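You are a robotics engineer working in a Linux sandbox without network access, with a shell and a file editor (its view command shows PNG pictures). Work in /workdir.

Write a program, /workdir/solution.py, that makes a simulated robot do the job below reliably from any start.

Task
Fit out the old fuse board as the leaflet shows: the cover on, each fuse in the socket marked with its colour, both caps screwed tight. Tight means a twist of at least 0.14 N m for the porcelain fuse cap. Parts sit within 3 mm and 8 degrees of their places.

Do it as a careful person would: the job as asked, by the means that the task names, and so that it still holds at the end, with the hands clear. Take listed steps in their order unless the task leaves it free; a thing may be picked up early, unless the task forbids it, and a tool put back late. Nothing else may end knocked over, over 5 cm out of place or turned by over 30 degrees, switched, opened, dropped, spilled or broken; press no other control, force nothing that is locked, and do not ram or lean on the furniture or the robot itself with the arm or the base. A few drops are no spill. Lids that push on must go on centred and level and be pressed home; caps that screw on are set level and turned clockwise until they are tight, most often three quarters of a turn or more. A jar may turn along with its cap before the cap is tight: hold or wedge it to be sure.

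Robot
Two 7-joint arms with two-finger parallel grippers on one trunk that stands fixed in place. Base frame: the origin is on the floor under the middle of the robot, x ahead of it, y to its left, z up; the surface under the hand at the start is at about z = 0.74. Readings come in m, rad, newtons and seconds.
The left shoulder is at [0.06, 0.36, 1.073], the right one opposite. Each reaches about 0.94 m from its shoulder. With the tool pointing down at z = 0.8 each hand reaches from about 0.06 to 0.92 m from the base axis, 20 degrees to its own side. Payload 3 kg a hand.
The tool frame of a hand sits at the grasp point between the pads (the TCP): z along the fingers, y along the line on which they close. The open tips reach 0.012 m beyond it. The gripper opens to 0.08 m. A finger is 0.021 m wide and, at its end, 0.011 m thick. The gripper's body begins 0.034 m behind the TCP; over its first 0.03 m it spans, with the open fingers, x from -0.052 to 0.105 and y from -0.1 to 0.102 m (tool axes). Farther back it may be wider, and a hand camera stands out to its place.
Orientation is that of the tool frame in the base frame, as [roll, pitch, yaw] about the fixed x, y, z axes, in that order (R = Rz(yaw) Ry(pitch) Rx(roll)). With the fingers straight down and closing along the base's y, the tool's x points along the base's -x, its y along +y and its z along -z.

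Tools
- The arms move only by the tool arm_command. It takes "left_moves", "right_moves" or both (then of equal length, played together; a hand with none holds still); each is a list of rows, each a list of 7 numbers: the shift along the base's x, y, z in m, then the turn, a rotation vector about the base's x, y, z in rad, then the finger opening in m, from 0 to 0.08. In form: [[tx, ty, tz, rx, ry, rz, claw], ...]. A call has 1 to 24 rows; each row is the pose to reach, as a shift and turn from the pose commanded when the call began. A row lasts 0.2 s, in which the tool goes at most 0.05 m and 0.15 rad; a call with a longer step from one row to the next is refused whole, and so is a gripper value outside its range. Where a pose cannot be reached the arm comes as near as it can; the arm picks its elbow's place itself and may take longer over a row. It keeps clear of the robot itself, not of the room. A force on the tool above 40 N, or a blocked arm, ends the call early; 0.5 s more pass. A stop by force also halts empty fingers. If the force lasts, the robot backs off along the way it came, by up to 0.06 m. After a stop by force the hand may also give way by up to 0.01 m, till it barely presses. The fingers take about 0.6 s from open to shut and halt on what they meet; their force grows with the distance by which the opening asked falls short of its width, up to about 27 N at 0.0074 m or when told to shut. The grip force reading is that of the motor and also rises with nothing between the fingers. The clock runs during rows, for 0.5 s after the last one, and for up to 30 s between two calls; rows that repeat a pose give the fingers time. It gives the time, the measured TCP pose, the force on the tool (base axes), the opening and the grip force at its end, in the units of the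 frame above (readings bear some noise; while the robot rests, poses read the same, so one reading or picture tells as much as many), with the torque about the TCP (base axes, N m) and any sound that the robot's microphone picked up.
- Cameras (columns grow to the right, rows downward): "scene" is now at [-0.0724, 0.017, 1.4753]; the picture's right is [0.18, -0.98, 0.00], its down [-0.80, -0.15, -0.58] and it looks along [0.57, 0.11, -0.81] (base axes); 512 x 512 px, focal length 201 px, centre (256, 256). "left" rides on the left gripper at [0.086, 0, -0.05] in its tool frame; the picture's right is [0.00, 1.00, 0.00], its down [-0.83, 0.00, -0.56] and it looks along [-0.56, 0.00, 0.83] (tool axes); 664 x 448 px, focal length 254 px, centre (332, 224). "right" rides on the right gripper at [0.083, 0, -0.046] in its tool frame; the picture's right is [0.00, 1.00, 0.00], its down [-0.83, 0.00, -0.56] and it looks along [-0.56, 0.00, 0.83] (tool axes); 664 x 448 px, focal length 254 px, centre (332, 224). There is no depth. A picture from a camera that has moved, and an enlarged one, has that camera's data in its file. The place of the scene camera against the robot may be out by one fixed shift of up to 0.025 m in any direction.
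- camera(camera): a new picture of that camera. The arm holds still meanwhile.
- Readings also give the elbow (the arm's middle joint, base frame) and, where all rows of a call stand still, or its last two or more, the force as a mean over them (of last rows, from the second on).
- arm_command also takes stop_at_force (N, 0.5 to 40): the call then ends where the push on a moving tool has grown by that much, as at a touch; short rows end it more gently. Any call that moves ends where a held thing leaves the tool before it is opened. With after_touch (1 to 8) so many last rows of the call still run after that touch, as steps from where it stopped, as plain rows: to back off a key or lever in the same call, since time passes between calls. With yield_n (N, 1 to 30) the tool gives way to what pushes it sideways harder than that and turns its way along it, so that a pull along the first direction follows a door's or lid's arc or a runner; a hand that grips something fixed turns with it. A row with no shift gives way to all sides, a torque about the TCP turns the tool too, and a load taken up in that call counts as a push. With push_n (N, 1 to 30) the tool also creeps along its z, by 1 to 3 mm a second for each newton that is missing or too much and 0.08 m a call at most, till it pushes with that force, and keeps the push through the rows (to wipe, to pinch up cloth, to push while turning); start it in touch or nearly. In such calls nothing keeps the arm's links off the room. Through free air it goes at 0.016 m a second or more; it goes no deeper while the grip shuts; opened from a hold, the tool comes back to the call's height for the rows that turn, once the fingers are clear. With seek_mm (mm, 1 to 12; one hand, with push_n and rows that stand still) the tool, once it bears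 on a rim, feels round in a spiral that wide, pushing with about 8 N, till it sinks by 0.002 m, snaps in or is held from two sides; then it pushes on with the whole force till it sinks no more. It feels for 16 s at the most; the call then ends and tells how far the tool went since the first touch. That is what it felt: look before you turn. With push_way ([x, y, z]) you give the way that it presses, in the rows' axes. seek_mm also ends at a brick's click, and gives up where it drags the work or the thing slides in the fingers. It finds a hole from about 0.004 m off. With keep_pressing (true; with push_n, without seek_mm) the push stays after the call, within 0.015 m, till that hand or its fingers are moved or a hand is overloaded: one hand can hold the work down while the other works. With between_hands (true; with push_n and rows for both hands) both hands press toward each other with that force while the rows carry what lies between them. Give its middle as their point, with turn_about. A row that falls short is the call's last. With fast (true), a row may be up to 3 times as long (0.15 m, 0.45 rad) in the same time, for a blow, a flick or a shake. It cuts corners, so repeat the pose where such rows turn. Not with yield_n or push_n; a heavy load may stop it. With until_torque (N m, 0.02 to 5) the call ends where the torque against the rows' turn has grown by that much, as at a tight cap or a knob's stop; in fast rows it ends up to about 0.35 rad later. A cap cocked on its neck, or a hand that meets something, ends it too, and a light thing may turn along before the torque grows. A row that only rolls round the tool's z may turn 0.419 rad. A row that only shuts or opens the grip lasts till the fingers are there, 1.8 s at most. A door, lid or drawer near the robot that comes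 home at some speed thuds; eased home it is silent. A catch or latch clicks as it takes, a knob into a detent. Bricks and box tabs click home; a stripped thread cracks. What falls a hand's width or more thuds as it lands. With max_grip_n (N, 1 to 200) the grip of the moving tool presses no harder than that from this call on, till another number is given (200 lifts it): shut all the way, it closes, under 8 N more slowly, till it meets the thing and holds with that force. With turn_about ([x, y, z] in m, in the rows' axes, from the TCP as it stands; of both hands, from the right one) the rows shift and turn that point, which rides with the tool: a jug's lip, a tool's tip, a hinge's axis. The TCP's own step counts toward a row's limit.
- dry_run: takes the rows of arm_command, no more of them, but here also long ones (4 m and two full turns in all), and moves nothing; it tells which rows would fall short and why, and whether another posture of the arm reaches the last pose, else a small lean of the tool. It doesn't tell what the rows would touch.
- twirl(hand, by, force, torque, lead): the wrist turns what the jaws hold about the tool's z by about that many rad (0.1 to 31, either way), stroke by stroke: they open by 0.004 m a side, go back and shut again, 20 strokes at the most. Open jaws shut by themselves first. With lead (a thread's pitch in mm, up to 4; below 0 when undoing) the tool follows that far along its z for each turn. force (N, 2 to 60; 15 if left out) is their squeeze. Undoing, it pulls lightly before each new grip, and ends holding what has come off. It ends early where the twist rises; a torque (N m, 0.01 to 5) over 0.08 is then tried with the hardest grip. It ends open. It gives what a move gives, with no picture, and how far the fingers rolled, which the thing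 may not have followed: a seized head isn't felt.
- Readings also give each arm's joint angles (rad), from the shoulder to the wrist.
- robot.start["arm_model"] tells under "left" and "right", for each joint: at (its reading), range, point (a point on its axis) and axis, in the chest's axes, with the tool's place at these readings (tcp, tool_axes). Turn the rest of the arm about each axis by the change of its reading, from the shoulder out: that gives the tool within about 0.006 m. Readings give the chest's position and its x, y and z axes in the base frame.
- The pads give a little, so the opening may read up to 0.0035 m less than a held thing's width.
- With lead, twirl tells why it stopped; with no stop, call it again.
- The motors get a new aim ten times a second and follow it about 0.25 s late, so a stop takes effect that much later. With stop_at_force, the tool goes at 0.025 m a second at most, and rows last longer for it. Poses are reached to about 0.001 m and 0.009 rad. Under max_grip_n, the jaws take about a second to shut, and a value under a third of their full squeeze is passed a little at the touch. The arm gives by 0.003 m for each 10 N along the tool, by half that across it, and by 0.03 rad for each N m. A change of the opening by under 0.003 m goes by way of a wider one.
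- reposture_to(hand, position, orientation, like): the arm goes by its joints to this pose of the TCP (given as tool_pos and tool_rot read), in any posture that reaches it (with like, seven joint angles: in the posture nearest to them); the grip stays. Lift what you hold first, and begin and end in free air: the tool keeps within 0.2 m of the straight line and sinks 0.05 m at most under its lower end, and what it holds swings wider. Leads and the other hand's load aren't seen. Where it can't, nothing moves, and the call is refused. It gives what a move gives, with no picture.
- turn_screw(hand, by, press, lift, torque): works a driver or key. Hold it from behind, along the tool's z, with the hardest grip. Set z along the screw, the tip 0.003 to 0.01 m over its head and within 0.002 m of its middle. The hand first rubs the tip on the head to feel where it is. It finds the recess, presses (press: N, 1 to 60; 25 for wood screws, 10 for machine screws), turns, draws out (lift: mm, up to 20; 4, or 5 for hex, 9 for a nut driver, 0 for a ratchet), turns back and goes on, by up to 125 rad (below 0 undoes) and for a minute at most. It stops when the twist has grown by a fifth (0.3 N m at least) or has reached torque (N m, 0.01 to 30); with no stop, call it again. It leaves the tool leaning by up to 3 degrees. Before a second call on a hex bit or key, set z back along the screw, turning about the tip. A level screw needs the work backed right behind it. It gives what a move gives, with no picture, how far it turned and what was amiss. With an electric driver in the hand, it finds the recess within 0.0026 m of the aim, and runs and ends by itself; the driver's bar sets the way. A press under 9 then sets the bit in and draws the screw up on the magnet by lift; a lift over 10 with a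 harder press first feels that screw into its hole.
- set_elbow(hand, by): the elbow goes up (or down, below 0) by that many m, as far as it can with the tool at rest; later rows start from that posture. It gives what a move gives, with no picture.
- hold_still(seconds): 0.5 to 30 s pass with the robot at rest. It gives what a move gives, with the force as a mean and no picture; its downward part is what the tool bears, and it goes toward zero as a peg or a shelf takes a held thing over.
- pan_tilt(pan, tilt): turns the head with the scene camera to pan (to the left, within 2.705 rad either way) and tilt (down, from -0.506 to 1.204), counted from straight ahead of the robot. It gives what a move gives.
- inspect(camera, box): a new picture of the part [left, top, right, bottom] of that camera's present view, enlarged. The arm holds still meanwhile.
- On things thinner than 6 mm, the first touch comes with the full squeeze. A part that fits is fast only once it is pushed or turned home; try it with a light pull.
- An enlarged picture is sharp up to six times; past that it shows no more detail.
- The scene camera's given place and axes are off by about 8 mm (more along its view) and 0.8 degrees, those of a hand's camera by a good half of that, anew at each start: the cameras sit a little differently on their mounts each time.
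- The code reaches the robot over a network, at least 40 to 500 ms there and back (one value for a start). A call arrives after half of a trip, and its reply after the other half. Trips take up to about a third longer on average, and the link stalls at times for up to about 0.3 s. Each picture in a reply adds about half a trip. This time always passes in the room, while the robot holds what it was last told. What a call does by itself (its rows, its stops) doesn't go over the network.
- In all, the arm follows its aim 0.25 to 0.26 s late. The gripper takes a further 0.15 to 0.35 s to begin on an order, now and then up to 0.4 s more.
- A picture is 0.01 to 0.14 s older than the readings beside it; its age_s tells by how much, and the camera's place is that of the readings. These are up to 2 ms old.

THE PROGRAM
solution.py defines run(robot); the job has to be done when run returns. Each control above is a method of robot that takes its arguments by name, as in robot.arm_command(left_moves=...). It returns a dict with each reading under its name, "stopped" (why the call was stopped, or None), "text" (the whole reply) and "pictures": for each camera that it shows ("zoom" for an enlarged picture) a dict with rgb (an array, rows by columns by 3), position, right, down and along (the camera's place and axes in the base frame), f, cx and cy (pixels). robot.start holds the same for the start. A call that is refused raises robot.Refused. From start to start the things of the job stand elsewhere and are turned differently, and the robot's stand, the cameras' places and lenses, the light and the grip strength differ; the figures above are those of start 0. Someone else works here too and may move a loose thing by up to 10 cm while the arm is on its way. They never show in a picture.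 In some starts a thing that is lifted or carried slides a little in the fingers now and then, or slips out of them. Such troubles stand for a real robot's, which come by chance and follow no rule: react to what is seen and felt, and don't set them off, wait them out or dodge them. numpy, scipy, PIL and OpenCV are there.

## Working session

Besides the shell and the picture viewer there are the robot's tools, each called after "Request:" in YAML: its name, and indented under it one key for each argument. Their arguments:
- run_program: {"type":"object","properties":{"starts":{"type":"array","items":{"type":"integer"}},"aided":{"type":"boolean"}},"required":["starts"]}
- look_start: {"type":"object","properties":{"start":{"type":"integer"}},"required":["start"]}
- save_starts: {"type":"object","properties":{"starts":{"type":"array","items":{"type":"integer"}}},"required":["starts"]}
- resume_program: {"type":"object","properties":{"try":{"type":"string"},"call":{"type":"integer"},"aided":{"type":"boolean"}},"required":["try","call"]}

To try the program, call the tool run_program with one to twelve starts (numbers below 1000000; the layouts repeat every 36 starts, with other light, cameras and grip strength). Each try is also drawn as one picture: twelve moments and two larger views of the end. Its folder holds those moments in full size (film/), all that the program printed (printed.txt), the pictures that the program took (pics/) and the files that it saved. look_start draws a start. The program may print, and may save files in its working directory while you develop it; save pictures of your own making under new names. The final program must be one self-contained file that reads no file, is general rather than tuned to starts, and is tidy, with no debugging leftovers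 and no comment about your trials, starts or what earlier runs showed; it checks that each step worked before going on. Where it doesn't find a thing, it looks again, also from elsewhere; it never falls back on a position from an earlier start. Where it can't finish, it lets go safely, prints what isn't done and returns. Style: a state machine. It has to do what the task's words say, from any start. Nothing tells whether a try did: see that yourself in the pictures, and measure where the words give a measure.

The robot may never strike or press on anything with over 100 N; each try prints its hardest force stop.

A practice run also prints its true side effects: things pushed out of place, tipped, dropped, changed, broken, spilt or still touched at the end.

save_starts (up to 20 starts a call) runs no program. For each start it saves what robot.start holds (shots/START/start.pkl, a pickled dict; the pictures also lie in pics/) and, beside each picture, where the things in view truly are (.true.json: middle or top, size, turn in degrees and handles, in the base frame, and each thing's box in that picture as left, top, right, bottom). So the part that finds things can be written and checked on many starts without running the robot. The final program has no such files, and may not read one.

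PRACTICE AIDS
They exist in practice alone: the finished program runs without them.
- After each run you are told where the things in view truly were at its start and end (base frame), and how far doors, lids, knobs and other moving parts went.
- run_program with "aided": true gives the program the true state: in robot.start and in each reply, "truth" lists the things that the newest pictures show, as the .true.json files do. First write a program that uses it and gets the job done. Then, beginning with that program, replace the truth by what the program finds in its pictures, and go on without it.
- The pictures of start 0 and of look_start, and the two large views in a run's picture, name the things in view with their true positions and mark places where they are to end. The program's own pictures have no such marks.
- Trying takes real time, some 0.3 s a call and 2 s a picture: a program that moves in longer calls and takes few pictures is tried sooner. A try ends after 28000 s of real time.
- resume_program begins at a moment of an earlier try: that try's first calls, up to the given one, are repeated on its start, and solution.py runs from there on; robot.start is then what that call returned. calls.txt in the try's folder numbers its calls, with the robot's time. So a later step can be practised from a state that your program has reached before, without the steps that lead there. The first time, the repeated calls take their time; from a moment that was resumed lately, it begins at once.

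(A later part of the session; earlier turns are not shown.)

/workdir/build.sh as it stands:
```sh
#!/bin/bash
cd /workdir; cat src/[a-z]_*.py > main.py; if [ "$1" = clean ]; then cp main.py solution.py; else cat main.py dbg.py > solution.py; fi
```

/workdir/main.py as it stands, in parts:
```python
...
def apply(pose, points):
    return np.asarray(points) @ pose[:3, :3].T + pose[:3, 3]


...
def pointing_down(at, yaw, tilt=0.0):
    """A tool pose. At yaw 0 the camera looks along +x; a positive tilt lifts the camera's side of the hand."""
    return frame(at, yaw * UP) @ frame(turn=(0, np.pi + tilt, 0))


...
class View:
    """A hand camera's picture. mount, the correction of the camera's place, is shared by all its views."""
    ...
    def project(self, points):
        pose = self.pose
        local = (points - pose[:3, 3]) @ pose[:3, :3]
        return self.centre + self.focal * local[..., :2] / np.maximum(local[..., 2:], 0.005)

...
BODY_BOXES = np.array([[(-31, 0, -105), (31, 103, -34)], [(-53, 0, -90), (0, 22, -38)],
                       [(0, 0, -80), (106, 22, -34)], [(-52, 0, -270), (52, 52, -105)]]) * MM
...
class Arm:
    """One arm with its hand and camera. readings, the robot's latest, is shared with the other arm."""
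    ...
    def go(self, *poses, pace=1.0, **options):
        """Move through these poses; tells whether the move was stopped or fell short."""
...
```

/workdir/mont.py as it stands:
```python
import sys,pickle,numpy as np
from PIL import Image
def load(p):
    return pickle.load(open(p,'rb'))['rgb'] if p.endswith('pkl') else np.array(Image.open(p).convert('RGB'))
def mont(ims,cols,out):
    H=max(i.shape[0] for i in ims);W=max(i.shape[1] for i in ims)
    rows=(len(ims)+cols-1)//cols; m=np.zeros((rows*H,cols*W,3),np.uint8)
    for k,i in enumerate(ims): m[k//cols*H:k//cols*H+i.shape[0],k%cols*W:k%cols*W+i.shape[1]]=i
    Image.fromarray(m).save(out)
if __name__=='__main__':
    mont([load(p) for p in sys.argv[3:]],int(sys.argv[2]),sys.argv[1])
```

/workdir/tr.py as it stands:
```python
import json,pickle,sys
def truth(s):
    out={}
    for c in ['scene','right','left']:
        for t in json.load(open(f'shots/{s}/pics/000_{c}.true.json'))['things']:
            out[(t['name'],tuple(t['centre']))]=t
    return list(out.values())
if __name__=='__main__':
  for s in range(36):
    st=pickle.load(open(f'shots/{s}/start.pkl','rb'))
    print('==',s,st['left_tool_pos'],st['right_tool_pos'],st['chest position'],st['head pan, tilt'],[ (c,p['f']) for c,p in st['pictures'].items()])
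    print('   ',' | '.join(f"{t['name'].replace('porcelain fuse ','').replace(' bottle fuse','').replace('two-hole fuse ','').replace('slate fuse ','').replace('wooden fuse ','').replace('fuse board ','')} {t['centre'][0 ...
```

View /workdir/o.png

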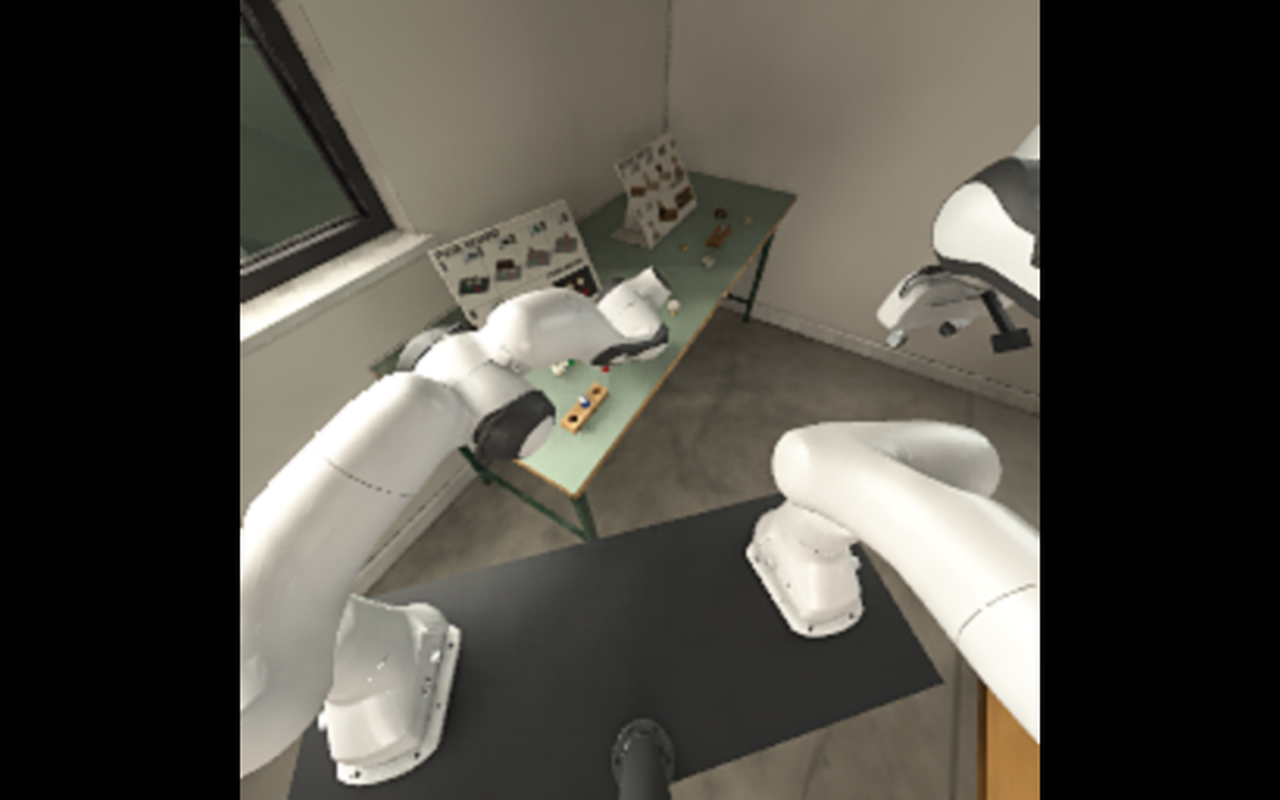

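```bash
cd /workdir && cp main.py solution.py && cat >> solution.py <<'EOF'

def run(robot):
    import pickle
    readings = dict(robot.start)
    r, l = Arm(robot, "right", readings), Arm(robot, "left", readings)
    l.go(l.resting)
    robot.pan_tilt(pan=0.0, tilt=0.7)
    out = []
    for yaw, tilt in ((0, 0), (1.57, 0), (2.6, 0), (2.6, 0.6), (1.57, 0.0)):
        print(r.go(pointing_down((0.4, -0.05, 1.12), yaw, tilt)))
        p = robot.inspect(camera="scene", box=[176, 146, 376, 346])["pictures"]["zoom"]
        out.append((p, r.pose))
    r.go(pointing_down((0.45, -0.1, 1.2), 1.57, 0))
    for z, tilt in ((1.2, 0.9), (1.1, 1.2)):
        print(l.go(pointing_down((0.45, 0.2, z), -1.57, -tilt)))
        out.append((robot.camera(camera="left")["pictures"]["left"], r.pose))
    pickle.dump(out, open("hand.pkl", "wb"))
EOF
```

```text
(no output)
```

Request:
run_program:
  starts: [0]
  aided: true

```text
start 0: the program ran to its end; ended at 23 s after 17 calls; force stops 0; side effects: none; picture: runs/042_start0/film.png
truly, at the start (base frame, m): slate fuse board middle [0.603, -0.035, 0.771], turned 59.0 degrees; two-hole fuse cover middle [0.843, -0.325, 0.758], turned 37.0 degrees; red bottle fuse middle [0.588, 0.13, 0.765], turned 88.0 degrees; green bottle fuse middle [0.695, -0.154, 0.765], turned 7.0 degrees; porcelain fuse cap middle [0.659, 0.245, 0.756], turned -138.0 degrees; porcelain fuse cap middle [0.741, -0.119, 0.756], turned -88.0 degrees; blue bottle fuse middle [0.449, 0.088, 0.771], turned 135.0 degrees; wooden fuse stand middle [0.449, 0.088, 0.753], turned -45.0 degrees
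truly, at the end (base frame, m): slate fuse board middle [0.603, -0.035, 0.771], turned 59.0 degrees; two-hole fuse cover middle [0.843, -0.325, 0.758], turned 37.0 degrees; red bottle fuse middle [0.588, 0.13, 0.765], turned 88.0 degrees; green bottle fuse middle [0.695, -0.154, 0.765], turned 7.0 degrees; porcelain fuse cap middle [0.659, 0.245, 0.756], turned -138.0 degrees; porcelain fuse cap middle [0.741, -0.119, 0.756], turned -88.0 degrees; blue bottle fuse middle [0.449, 0.088, 0.771], turned 135.0 degrees; wooden fuse stand middle [0.449, 0.088, 0.753], turned -45.0 degrees
False
False
False
False
False
False
False
```

```bash
cd /workdir && export OMP_NUM_THREADS=1 && cat > w7.py <<'EOF'
from tl import *
from itertools import product
out=pickle.load(open('runs/042_start0/hand.pkl','rb')); ims=[]
for p,T in out:
    v=S.View(p,np.eye(4),0.08,np.zeros(6)); im=np.ascontiguousarray(np.uint8(p['rgb']))
    for k,(lo,hi) in enumerate(S.BODY_BOXES[:3]):
        lo=lo.copy(); lo[1]=-hi[1]
        C=np.array(list(product(*zip(lo,hi)))); px=v.project(S.apply(T,C))
        for a in range(8):
            for b in (1,2,4):
                if not a&b: cv2.line(im,tuple(np.int32(px[a])),tuple(np.int32(px[a|b])),[(255,0,0),(0,255,0),(0,0,255)][k],1,cv2.LINE_AA)
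    ims.append(cv2.resize(im,(512,int(512*im.shape[0]/im.shape[1]))) if im.shape[0]==im.shape[1] else im)
ims=[np.pad(i,((0,512-i.shape[0]),(0,664-i.shape[1]),(0,0))) for i in ims]
mont(ims[:4]+ims[5:],3,'o.png')
EOF
python3 w7.py
```

```text
(no output)
```

View /workdir/o.png

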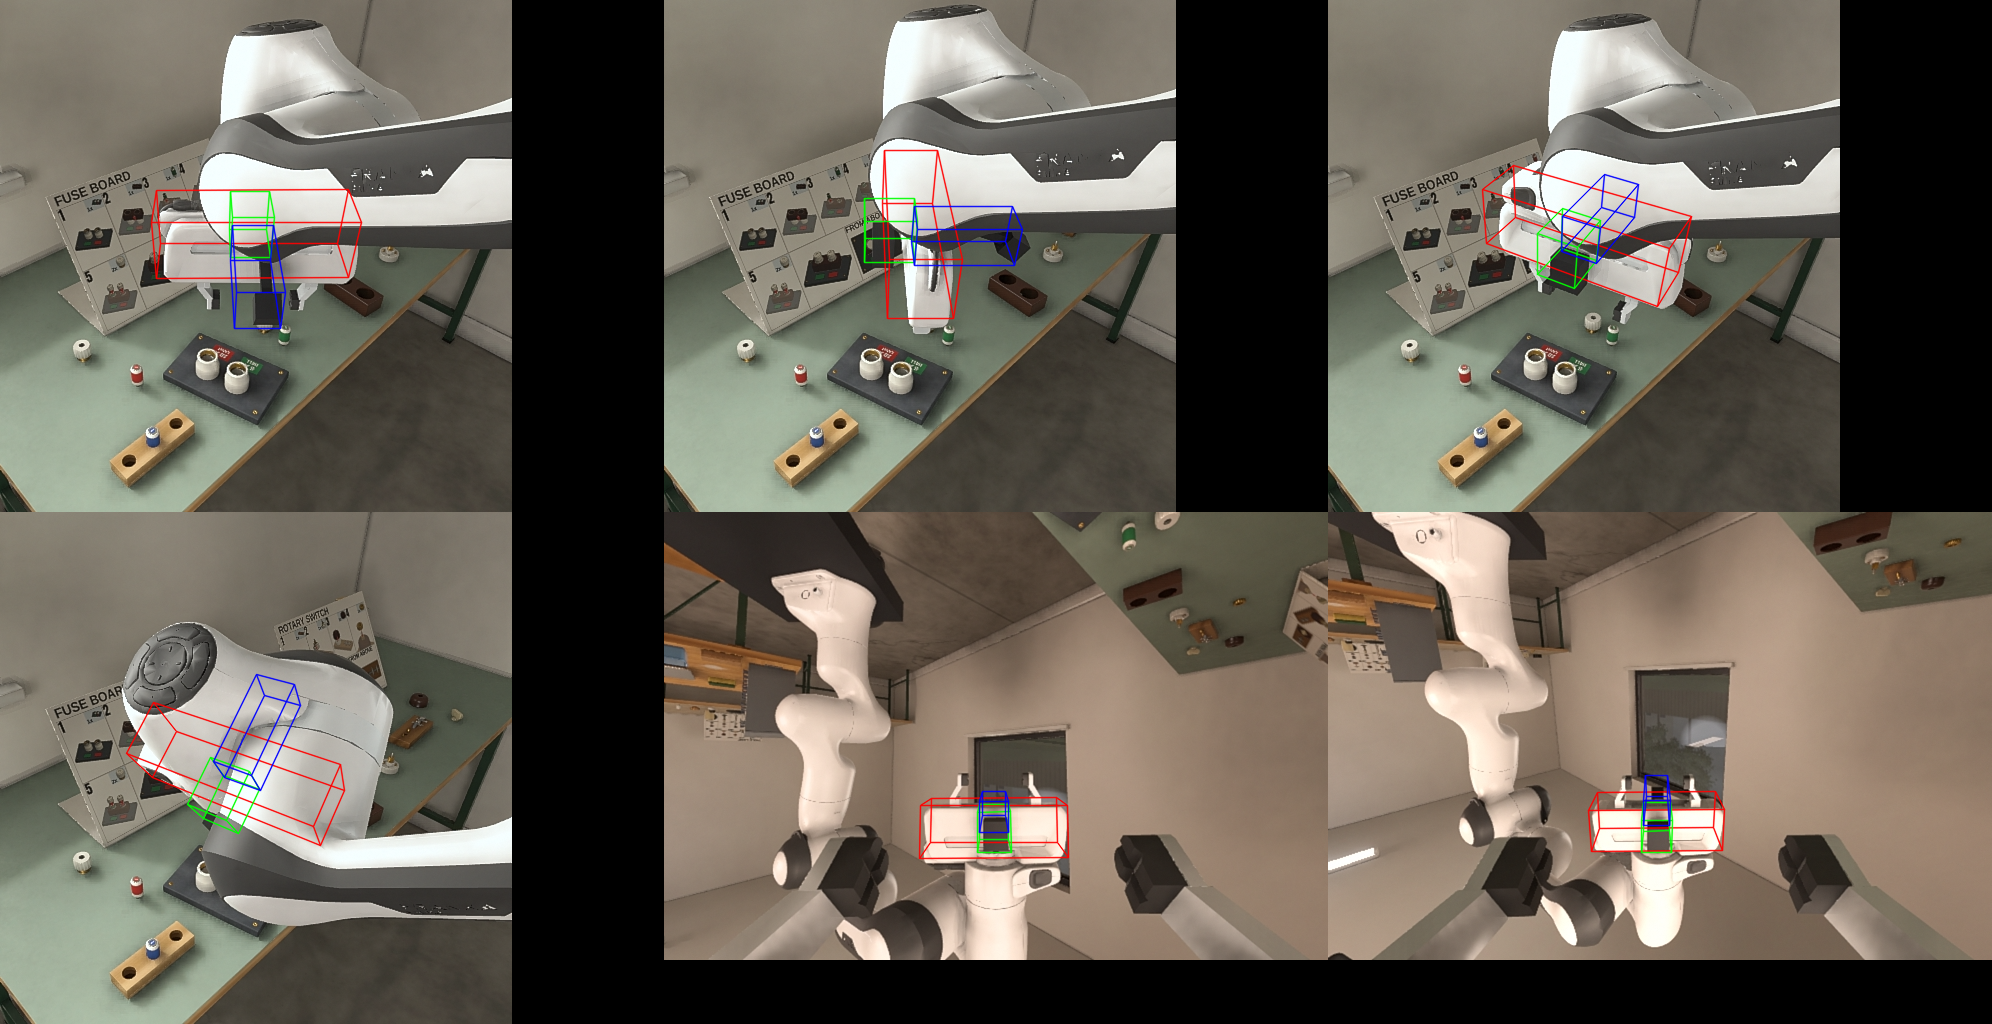

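```bash
cd /workdir && export OMP_NUM_THREADS=1 && cat > w7.py <<'EOF'
from tl import *
from itertools import product
out=pickle.load(open('runs/042_start0/hand.pkl','rb')); ims=[]
for i,box in ((5,(240,270,420,420)),(6,(240,260,420,410)),(2,(130,110,370,310)),(0,(130,130,370,330))):
    p,T=out[i]
    v=S.View(p,np.eye(4),0.08,np.zeros(6)); k=900/(box[2]-box[0]); im=cv2.resize(np.uint8(p['rgb'])[box[1]:box[3],box[0]:box[2]],None,fx=k,fy=k,interpolation=cv2.INTER_CUBIC)
    for col,sg in (((255,0,0),1),((0,0,255),-1)):
        C=np.array([((-r+w)*0.7071,sg*(r+w)*0.7071,z) for r,w,z in product((0.03,0.09),(-0.022,0.022),(-0.143,-0.11))]); px=(v.project(S.apply(T,C))+0.5-box[:2])*k
        for a in range(8):
            for b in (1,2,4):
                if not a&b: cv2.line(im,tuple(np.int32(px[a])),tuple(np.int32(px[a|b])),col,1,cv2.LINE_AA)
    ims.append(im[:748])
mont(ims,2,'o.png')
EOF
python3 w7.py
```

```text
(no output)
```

View /workdir/o.png

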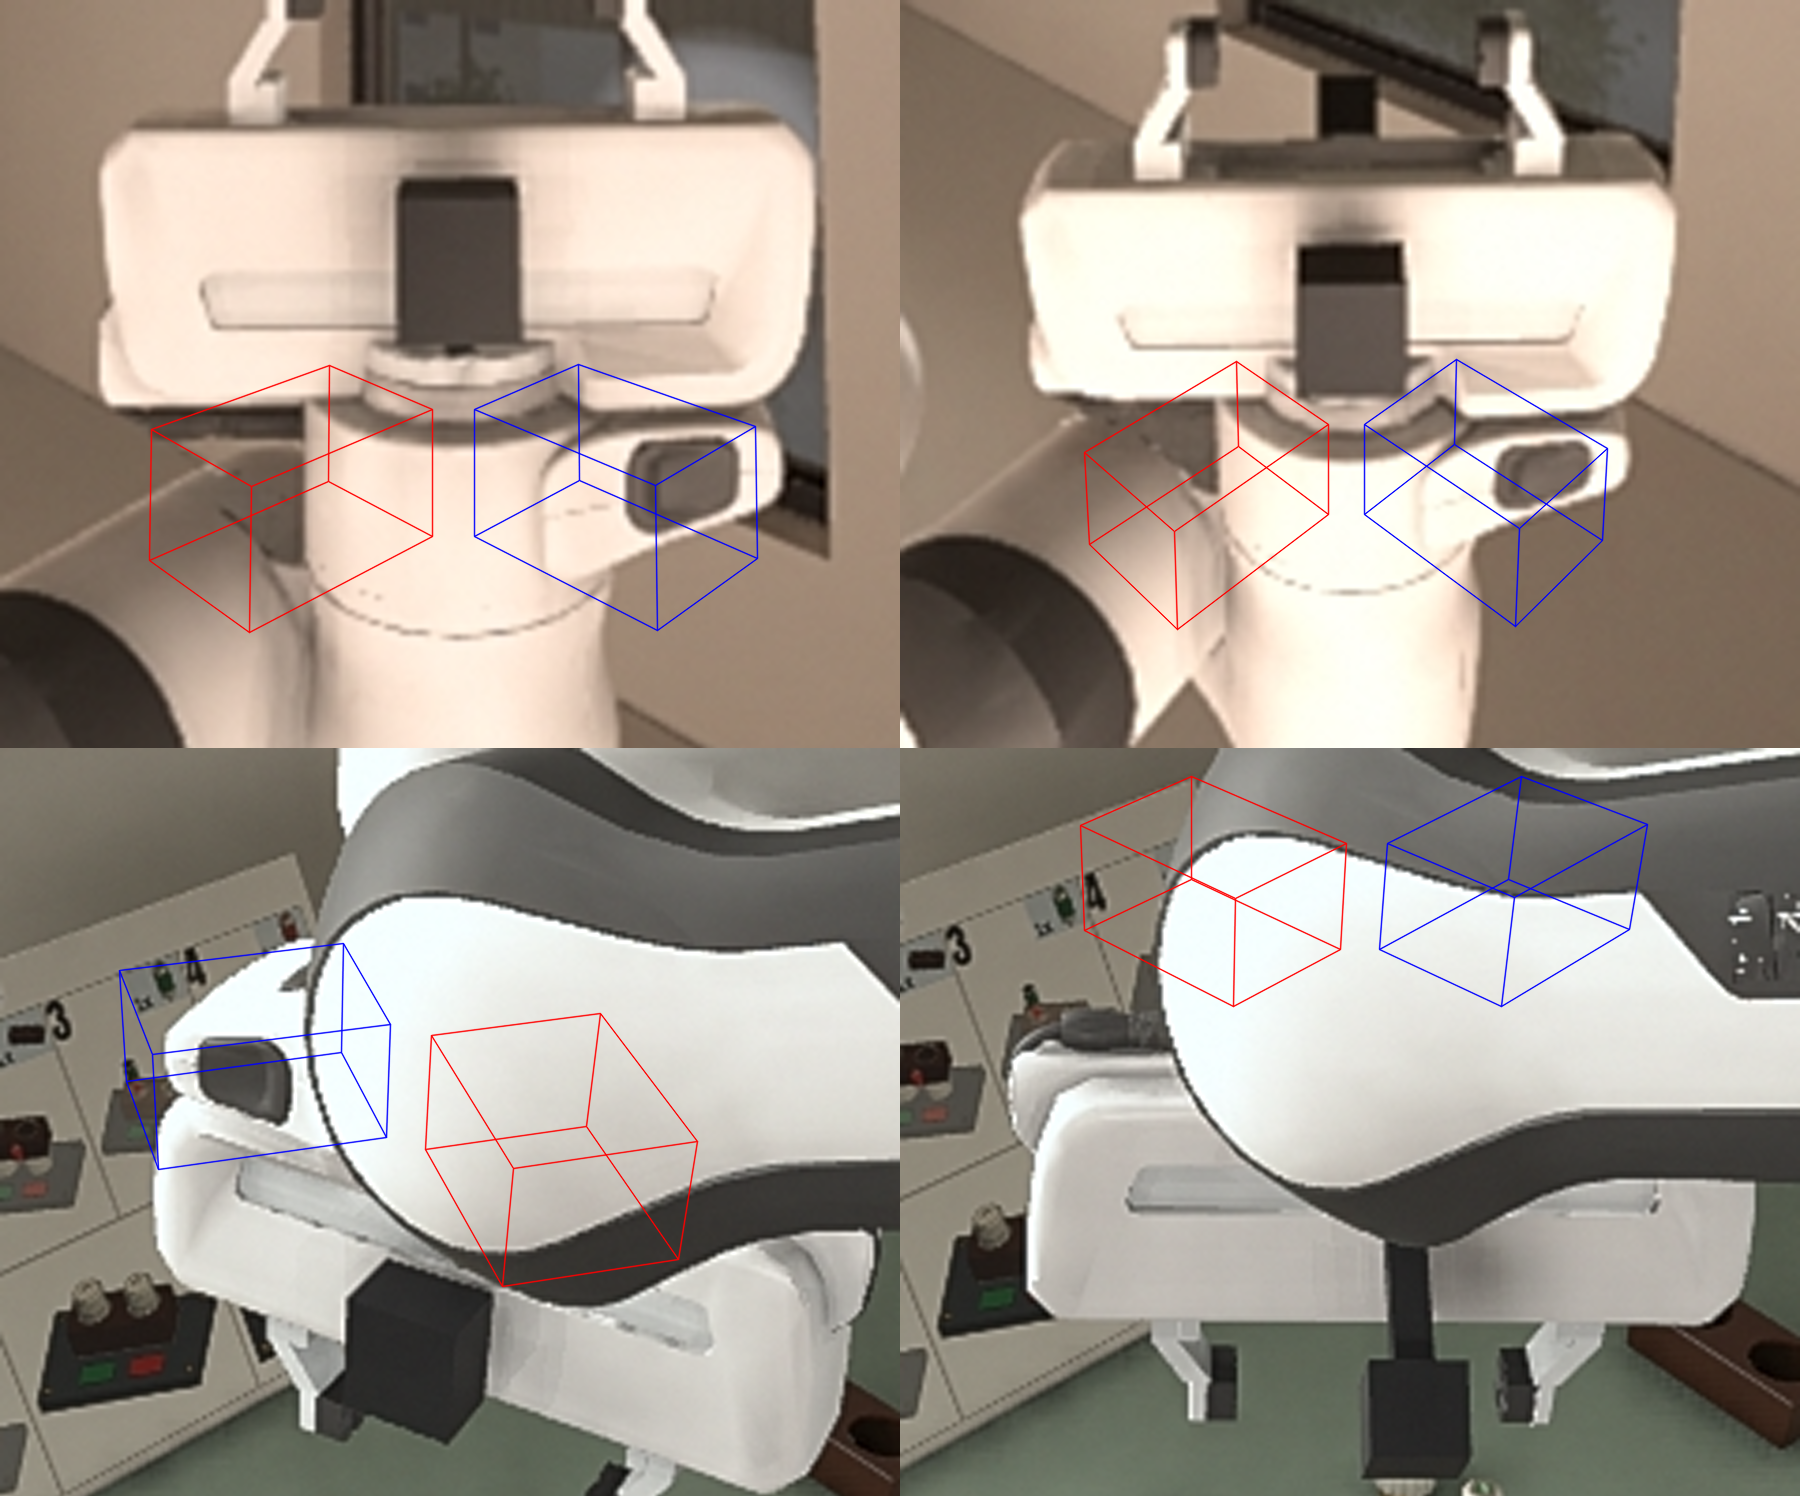

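```bash
cd /workdir && ./build.sh && wc -l src/*.py && cat src/e_arm.py
```

```text
  184 src/a_shapes.py
  226 src/b_vision.py
  125 src/c_detect.py
  117 src/d_scene.py
  232 src/e_arm.py
  127 src/f_plan.py
  594 src/g_job.py
 1605 total


# ---------------------------------------------------------------- moving

ROW_SHIFT, ROW_TURN, MAX_ROWS = 0.045, 0.14, 24
TOUCH, STEP = 4, 0.004  # the force that counts as a touch, and the length of a careful step
OVER_ALL = 1.05  # a height of the TCP at which the hand clears the leaflets
MOST_WINDING = 0.7
# The hand as boxes (low and high corner, tool axes, y >= 0); the fingers' y counts from the pad's face.
FINGER_BOXES = np.array([[(-11, 0, -9), (11, 12, 12)], [(-11, 2, -34), (11, 25, -9)]]) * MM
BODY_BOXES = np.array([[(-31, 0, -105), (31, 103, -34)], [(-53, 0, -90), (0, 22, -38)],
                       [(0, 0, -80), (106, 22, -34)], [(-52, 0, -270), (52, 52, -105)]]) * MM


def step_between(start, end):
    return np.r_[end[:3, 3] - start[:3, 3], rotvec(end @ inverse(start))]


def lowest(pose, boxes):
    """The height of these boxes' lowest corner over the TCP."""
    up = np.array([pose[2, 0], -abs(pose[2, 1]), pose[2, 2]])
    return (boxes.mean(1) @ up - np.ptp(boxes, axis=1) / 2 @ np.abs(up)).min()


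def least_gap(pose, boxes, points):
    """The least distance of these points from the boxes of a hand in this pose."""
    local = apply(inverse(pose), points)
    local[:, 1] = np.abs(local[:, 1])
    outside = np.maximum(np.abs(local[:, None] - boxes.mean(1)) - np.ptp(boxes, axis=1) / 2, 0)
    return np.sqrt((outside ** 2).sum(-1).min(initial=1))


class Arm:
    """One arm with its hand and camera. readings, the robot's latest, is shared with the other arm."""

    def __init__(self, robot, side, readings):
        self.robot, self.side, self.readings = robot, side, readings
        model = robot.start["arm_model"][side]
        self.shoulder = np.add(readings["chest position"], np.array(model["point"][0]) @ readings["chest axes"])
        self.mirror = np.sign(np.dot(model["axis"][6], model["tool_axes"][2]))  # the arms are mirror images
        low, high = model["range"][6]
        self.mid_roll, self.half_roll = -self.mirror * (low + high) / 2, (high - low) / 2
        self.resting = pointing_down(self.shoulder + (0.17, 0.19 * np.sign(self.shoulder[1]), 0.03), 0.0)
        self.opening = 0.08
        self.mount = np.zeros(6)
        self.calibrated = False
        self.spoilt = []  # tool poses that came to nothing
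        self.first_view = View(robot.start["pictures"][side], self.pose, self.gap, self.mount)
        self.camera = inverse(self.pose) @ self.first_view.given

    @property
    def pose(self):
        turn = Rotation.from_euler("xyz", self.readings[f"{self.side}_tool_rot"])
        return frame(self.readings[f"{self.side}_tool_pos"], turn.as_rotvec())

    @property
    def gap(self):
        return self.readings[f"{self.side}_opening"]

    @property
    def twist(self):
        return self.readings[f"{self.side}_ft_torque"][2]

    @property
    def height(self):
        return self.pose[2, 3]

    @property
    def roll(self):
        return self.split(self.pose)[6]

    @property
    def joints(self):
        return self.readings[f"{self.side}_joint angles"]

    # -- what the arm can reach, and what it would touch

    def bearing(self, point):
        return np.arctan2(point[1] - self.shoulder[1], point[0] - self.shoulder[0])

    def split(self, pose):
        """A tool pose as bearing and distance from the shoulder, height, lean, and roll from mid range."""
        at, lean = pose[:3, 3], swing(-UP, pose[:3, 2])
        ahead = -(frame(turn=-lean) @ pose)[:3, 0]
        roll = wrap(np.arctan2(ahead[1], ahead[0]) - self.bearing(at) - self.mid_roll)
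        return np.r_[self.bearing(at), distance(at[:2], self.shoulder[:2]), at[2], lean, roll]

    def join(self, values):
        bearing, out, height, *lean, roll = values
        at = *(self.shoulder[:2] + out * np.array([np.cos(bearing), np.sin(bearing)])), height
        return frame(at, lean) @ pointing_down((0, 0, 0), bearing + self.mid_roll + roll)

    def wrist(self, pose):
        along = pose[:3, 2]
        flange = pose[:3, 3] - 0.207 * along
        out = flange - self.shoulder
        return flange - 0.088 * unit(out - (out @ along) * along)

    def overreach(self, pose):
        """By how much the pose is too far from the shoulder, and too near (scaled down, for wider margins)."""
        wrist = self.wrist(pose) - self.shoulder
        length = np.linalg.norm(wrist)
        return length - 0.711, 0.4 * max(0.185 - length, 0.13 - np.linalg.norm(wrist[:2]))

    def within_reach(self, pose):
        """The pose, moved level to or from the shoulder as far as the arm asks."""
        outward = unit((pose[:3, 3] - self.shoulder) * (1, 1, 0))
        for _ in range(60):
            far, near = self.overreach(pose)
            if max(far, near) < -0.02:
                break
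            pose = frame(0.01 * np.sign(near - far) * outward) @ pose
        return pose

    def clearance(self, pose, points, opening=None, load=None):
        """The least distance of hand and forearm from these points, and of the hand's body from the table.

        The fingers count if their opening is given, and so does a load (its points in the tool's axes)."""
        boxes = BODY_BOXES if opening is None else np.vstack([BODY_BOXES, FINGER_BOXES + (0, opening / 2, 0)])
        if load is not None:
            boxes = np.vstack([boxes, [(load.min(0), load.max(0))]])
        if pose[2, 3] + lowest(pose, boxes) < TABLE + 0.002:
            return -1.0
        points = points[((points - pose[:3, 3]) ** 2).sum(1) < 0.16]
        wrist, along = self.wrist(pose), pose[:3, 2]
        sagging = pose[:3, 3] - 0.207 * along - 0.09 * (UP - along[2] * along)  # a leaning hand's wrist may hang below
        forearm = np.vstack([wrist + np.outer((0, 0.1, 0.2), unit(self.shoulder - wrist)), sagging])
        return min(least_gap(pose, boxes, points), pose[2, 3] + lowest(pose, BODY_BOXES) - TABLE + 0.001,
                   np.sqrt(((points[:, None] - forearm) ** 2).sum(-1).min(initial=1)) - 0.085,
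                   sagging[2] - TABLE - 0.075)

    def path(self, poses, step):
        """Close poses from the first of these through the others, round the shoulder and within the wrist's range."""
        found = []
        for start, end in zip(map(self.split, poses), map(self.split, poses[1:])):
            length = np.linalg.norm((end - start) * (max(start[1], end[1]), 1, 1, 0.25, 0.25, 0.25, 0.25))
            found += map(self.join, np.linspace(start, end, int(length / step) + 2)[1:])
        return found

    def viewpoint(self, target, roll=0.0):
        """A tool pose over all things from which the camera faces the target, or as nearly as the arm can."""
        poses = []
        for tilt in (-0.2, 0.0, 0.2, 0.4):
            pose = pointing_down((0, 0, OVER_ALL), self.bearing(target) + roll, tilt)
            camera = pose @ self.camera
            seen = camera[:3, 3] + camera[:3, 2] * (target[2] - camera[2, 3]) / camera[2, 2]
            poses.append(frame(target - seen) @ pose)
        return self.within_reach(min(poses, key=lambda pose: max(*self.overreach(pose), -0.03)))

    # -- commands

    def call(self, control, **arguments):
        reply = getattr(self.robot, control)(**arguments)
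        self.readings.update(reply)
        return reply

    def rows(self, rows, **options):
        """Play rows of shift and turn; tells whether the call was stopped."""
        moves = [[*map(float, row), float(self.opening)] for row in rows]
        return bool(self.call("arm_command", **{f"{self.side}_moves": moves}, **options)["stopped"])

    def go(self, *poses, pace=1.0, **options):
        """Move through these poses; tells whether the move was stopped or fell short."""
        ahead = self.path([self.pose, *poses], 0.005)
        while ahead:
            start, rows = self.pose, [np.zeros(6)]
            steps = [step_between(start, pose) for pose in ahead]
            for done, step in enumerate(steps, 1):
                following = (steps[done] if done < len(steps) else np.inf) - rows[-1]
                if np.linalg.norm(following[:3]) > ROW_SHIFT * pace or np.linalg.norm(following[3:]) > ROW_TURN:
                    rows.append(step)
                    if len(rows) > MAX_ROWS or np.linalg.norm(step[3:]) > 2.9:
                        break
            if self.rows(rows[1:], **options) or self.way_to(ahead[done - 1]) is None:
                return True
            ahead = ahead[done:]
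        return False

    def way_to(self, pose):
        """The shift and turn to a pose that the tool should be at or near; None if it is not."""
        step = step_between(self.pose, pose)
        return step if np.linalg.norm(step[:3]) < 0.015 and np.linalg.norm(step[3:]) < 0.12 else None

    def creep(self, pose, share=1.0, down=0.0):
        """Go slowly this share of the way to a near pose, and down; tells whether something was touched."""
        step = self.way_to(pose)
        if step is None:
            raise Setback("the arm fell short of its pose")
        step = share * step - (0, 0, down, 0, 0, 0)
        count = int(np.linalg.norm(step[:3]) / 0.0015) + 1
        return self.rows(np.linspace(0 * step, step, count + 1)[1:], stop_at_force=TOUCH)

    def sink(self, pose, height):
        """Come down on a pose from this height over it; tells whether something was touched.

        Poses scatter, so misses count by half."""
        heights, step = np.linspace(height, 0, int(height / (2 * STEP)) + 1, endpoint=False, retstep=True)
        return (self.go(raised(pose, height), stop_at_force=TOUCH)
                or any(self.creep(raised(pose, left), 0.5, -step) for left in heights))

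    def screw(self, angle, step, lead=0.0, **options):
        """Turn clockwise (back, below 0) in rows of this step, sinking by lead per turn; tells whether stopped."""
        angles = np.linspace(0, angle, int(np.ceil(abs(angle) / step)) + 1)[1:]
        return self.rows([(0, 0, -lead * a / (2 * np.pi), 0, 0, -a) for a in angles], **options)

    def unwind(self):
        """Moves that go round in circles wind the first joint up against the third; undo that, high over all."""
        if abs(self.mirror * self.joints[0] - self.bearing(self.wrist(self.pose))) > MOST_WINDING:
            self.go(self.within_reach(raised(self.pose, OVER_ALL + 0.07 - self.height)))
            first, last = self.mirror * self.bearing(self.wrist(self.pose)), -self.mirror * (self.roll + self.mid_roll)
            with suppress(self.robot.Refused):
                self.call("reposture_to", hand=self.side, position=self.readings[f"{self.side}_tool_pos"],
                          orientation=self.readings[f"{self.side}_tool_rot"],
                          like=[float(angle) for angle in (first, 0, 0, self.joints[3], 0, 1, last)])

    def grip(self, opening):
        self.opening = opening
        self.rows([np.zeros(6)])

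    def look(self, zoom_on=None):
        """A new picture: the whole view, or enlarged so that it just holds these points."""
        if zoom_on is None:
            picture = self.robot.camera(camera=self.side)["pictures"][self.side]
        else:
            whole = self.first_view
            pixels = whole.project(apply(whole.tool @ inverse(self.pose), zoom_on))
            size = np.array(whole.rgb.shape[1::-1])
            half = size / 2 * np.clip((np.ptp(pixels, axis=0) / size).max() * 1.2, 0.25, 1)
            middle = np.clip((pixels.min(0) + pixels.max(0)) / 2, half, size - half)
            box = [int(value) for value in (*(middle - half), *(middle + half))]
            picture = self.robot.inspect(camera=self.side, box=box)["pictures"]["zoom"]
        return View(picture, self.pose, self.gap, self.mount)
```

```bash
cd /workdir && cat src/f_plan.py
```

```text
# ---------------------------------------------------------------- the parts and how to hold them

@dataclass(frozen=True)
class Part:
    width: float  # between the pads
    tips: float  # height of the finger tips over its foot, to carry it
    tips_home: float  # the same, to press or screw it home
    seat: float  # height of its foot over the table when it is home
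    entry: float  # height of its foot over the seat where it first comes near the board's parts
    spins: int  # how many turns about its axis are tried; each leaves it looking the same
    lean: float  # if it leans more than this in its place, it is taken out again
    likeness: float = SURE  # the least match score, seen from close by


FUSE = Part(0.0215, 0.024, 0.035, 0.029, 0.034, 24, 0.35)
PARTS = {"cover": Part(0.054, 0.007, 0.014, 0.021, 0.042, 2, 0.1, FAINT), "green fuse": FUSE, "red fuse": FUSE,
         "cap": Part(0.034, 0.007, 0.013, 0.0525, 0.027, 24, 0.13)}
THREAD_DEPTH, THREAD_PITCH, TIGHT_TWIST = 0.0085, 0.0036, 0.19
MID_STROKE, STROKE = 1.15, 2.5  # the wrist screws in the part of its range that keeps the camera off the trunk
TILTS = 0, 0.2, -0.2, 0.3, -0.3, 0.4, -0.4, 0.5, -0.5, 0.6, 0.75
LEAST_DIP = 0.3  # of the fingers' direction
HOVER, SPARE_OPENING, ROOMY, LONGEST_SLIDE = 0.06, 0.014, 0.025, 0.025


@dataclass(eq=False)
class Grip:
    hold: np.ndarray  # the tool's pose in the part's axes
    width: float
    cost: float
    fits: bool = True  # False: the fingers would be where the board is

    @property
    def opening(self):
        return self.width + SPARE_OPENING


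@dataclass(eq=False)
class Plan:
    cost: float
    arm: Arm
    grip: Grip
    pick: np.ndarray
    spot: np.ndarray = None  # where the part is to be put down on the way; None if it goes straight to the board
    setbacks: int = 0  # since the part was gripped


def holding_at(tips, tilt=0.0, offset=0.0, yaw=0.0):
    """A hold that has the lowest corner of the fingers at this height, and the TCP this far along x."""
    hold = pointing_down((offset, 0, 0), yaw, tilt)
    return raised(hold, tips - lowest(hold, FINGER_BOXES))


def cover_grips():
    """Across its width, upright or overturned; by a corner of its side; and through its holes."""
    _, _, on_side, on_top = stances("cover")
    part, found = PARTS["cover"], []
    for tilt, offset in product(TILTS, (0, 0.025, -0.025, 0.045, -0.045)):
        hold = holding_at(part.tips + 0.015 * abs(tilt), tilt, offset)  # a tilted palm must stay over its long top
        cost = 1.5 * abs(tilt) + 10 * abs(offset)
        found += [Grip(hold, part.width, cost), Grip(inverse(on_top) @ hold, part.width, cost + 2, False)]
    found += [Grip(holding_at(part.tips_home + 0.004, tilt), part.width, 1.5) for tilt in (0, 0.3, -0.3)]
    for tilt, yaw in product((0.75, 0.5, -0.5), (0, np.pi)):
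        hold = inverse(on_side) @ spin(yaw) @ holding_at(0.03, tilt, np.sign(tilt) * 0.054)
        found.append(Grip(hold, 0.036, 2, False))
    for tilt, (offset, width, cost) in product(TILTS, ((0, 0.0225, 1), (0.056, 0.011, 1.4), (-0.056, 0.011, 1.4))):
        found.append(Grip(holding_at(0.019, tilt, offset, np.pi / 2), width, cost + abs(tilt), False))
    return found + [Grip(spin(np.pi / 2) @ holding_at(0.023, 0.8, 0.005), 0.0225, 2, False)]


def round_grips(kind):
    """From above: upright; standing on its head; and lying on its side, near its head or else by both ends."""
    _, lying, _, on_head = stances(kind)
    part, found = PARTS[kind], []
    for tilt, higher in product(TILTS, (0, 1)):  # higher up, it may be taken out of a corner
        tips = part.tips_home + 0.002 if higher else part.tips
        found += [Grip(holding_at(tips, tilt), part.width, higher + 1.5 * abs(tilt)),
                  Grip(inverse(on_head) @ holding_at(tips - 0.003, tilt), part.width, higher + 2, False)]
        for yaw in (0, np.pi):
            hold = inverse(lying) @ holding_at(0.004 + 0.0025 * higher, tilt, lying[0, 3] + part.tips + 0.014, yaw)
            fits = workable(raised(hold, TABLE + part.seat))
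            found.append(Grip(hold, part.width, higher + 2 + abs(tilt) / 2, fits))
    for yaw, aside, tips in product((-np.pi / 2, np.pi / 2), (0, -0.005, 0.005), (0.004, 0.007)):
        hold = inverse(lying) @ frame((0, aside, 0)) @ holding_at(tips, yaw=yaw)
        found.append(Grip(hold, on_head[2, 3], 2.5 + 100 * (abs(aside) + tips), False))
    return found


def grips(kind):
    """The ways to hold a part that keep the palm off it, the plainest first."""
    found = cover_grips() if kind == "cover" else round_grips(kind)
    points = Thing(kind, UPRIGHT).points
    return sorted((grip for grip in found if least_gap(grip.hold, BODY_BOXES, points) > 0.001), key=lambda grip: grip.cost)


def workable(pose):
    """Do the fingers point down and close about level, with the hand over the table?"""
    return (pose[2, 2] < -LEAST_DIP and abs(pose[2, 1]) < 0.5
            and pose[2, 3] + lowest(pose, np.vstack([BODY_BOXES, FINGER_BOXES])) > TABLE + 0.002)


def tool_poses(kind, where, hold):
    """The workable tool poses that hold a part resting there."""
    angles = np.linspace(0, 2 * np.pi, PARTS[kind].spins, endpoint=False)
    if kind != "cover":  # count from the turn at which the fingers close level
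        angles += np.arctan2(where[2, 1], where[2, 0])
    return [pose for pose in (where @ spin(angle) @ hold for angle in angles) if workable(pose)]


def best_pose(arm, poses, obstacles, opening=None):
    """The cost of the best of these tool poses, and that pose; None if the arm can take none of them."""
    best, roll_now = (np.inf, None), arm.roll
    for pose in poses:
        roll = arm.split(pose)[6]
        strain = max(*arm.overreach(pose), *arm.overreach(raised(pose, 0.04)))
        inward = pose[:2, 2] @ unit(arm.shoulder - pose[:3, 3])[:2]
        cost = 0.06 * abs(roll) + 0.03 * abs(roll - roll_now) + 25 * max(0, strain + 0.015)
        cost += 3 * max(0, 0.22 - distance((pose @ arm.camera)[:2, 3], arm.shoulder[:2]))
        cost += 2 * abs(pose[2, 1]) + 2 * max(0, inward - 0.4) + 3 * max(0, pose[2, 2] + 0.6)
        cost += sum(max(0, 1 - distance(pose[:3] * (1, 1, 1, 20), other[:3] * (1, 1, 1, 20))) for other in arm.spoilt)
        if cost < best[0] and strain < 0 and abs(roll) < arm.half_roll - 0.3:
            gap = min(arm.clearance(backed(pose, back), obstacles, opening) for back in (0, HOVER / 2, HOVER))
            cost += max(0, 1 - gap / ROOMY)
            if gap > 0.003 and cost < best[0]:
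                best = cost, pose
    return best
```

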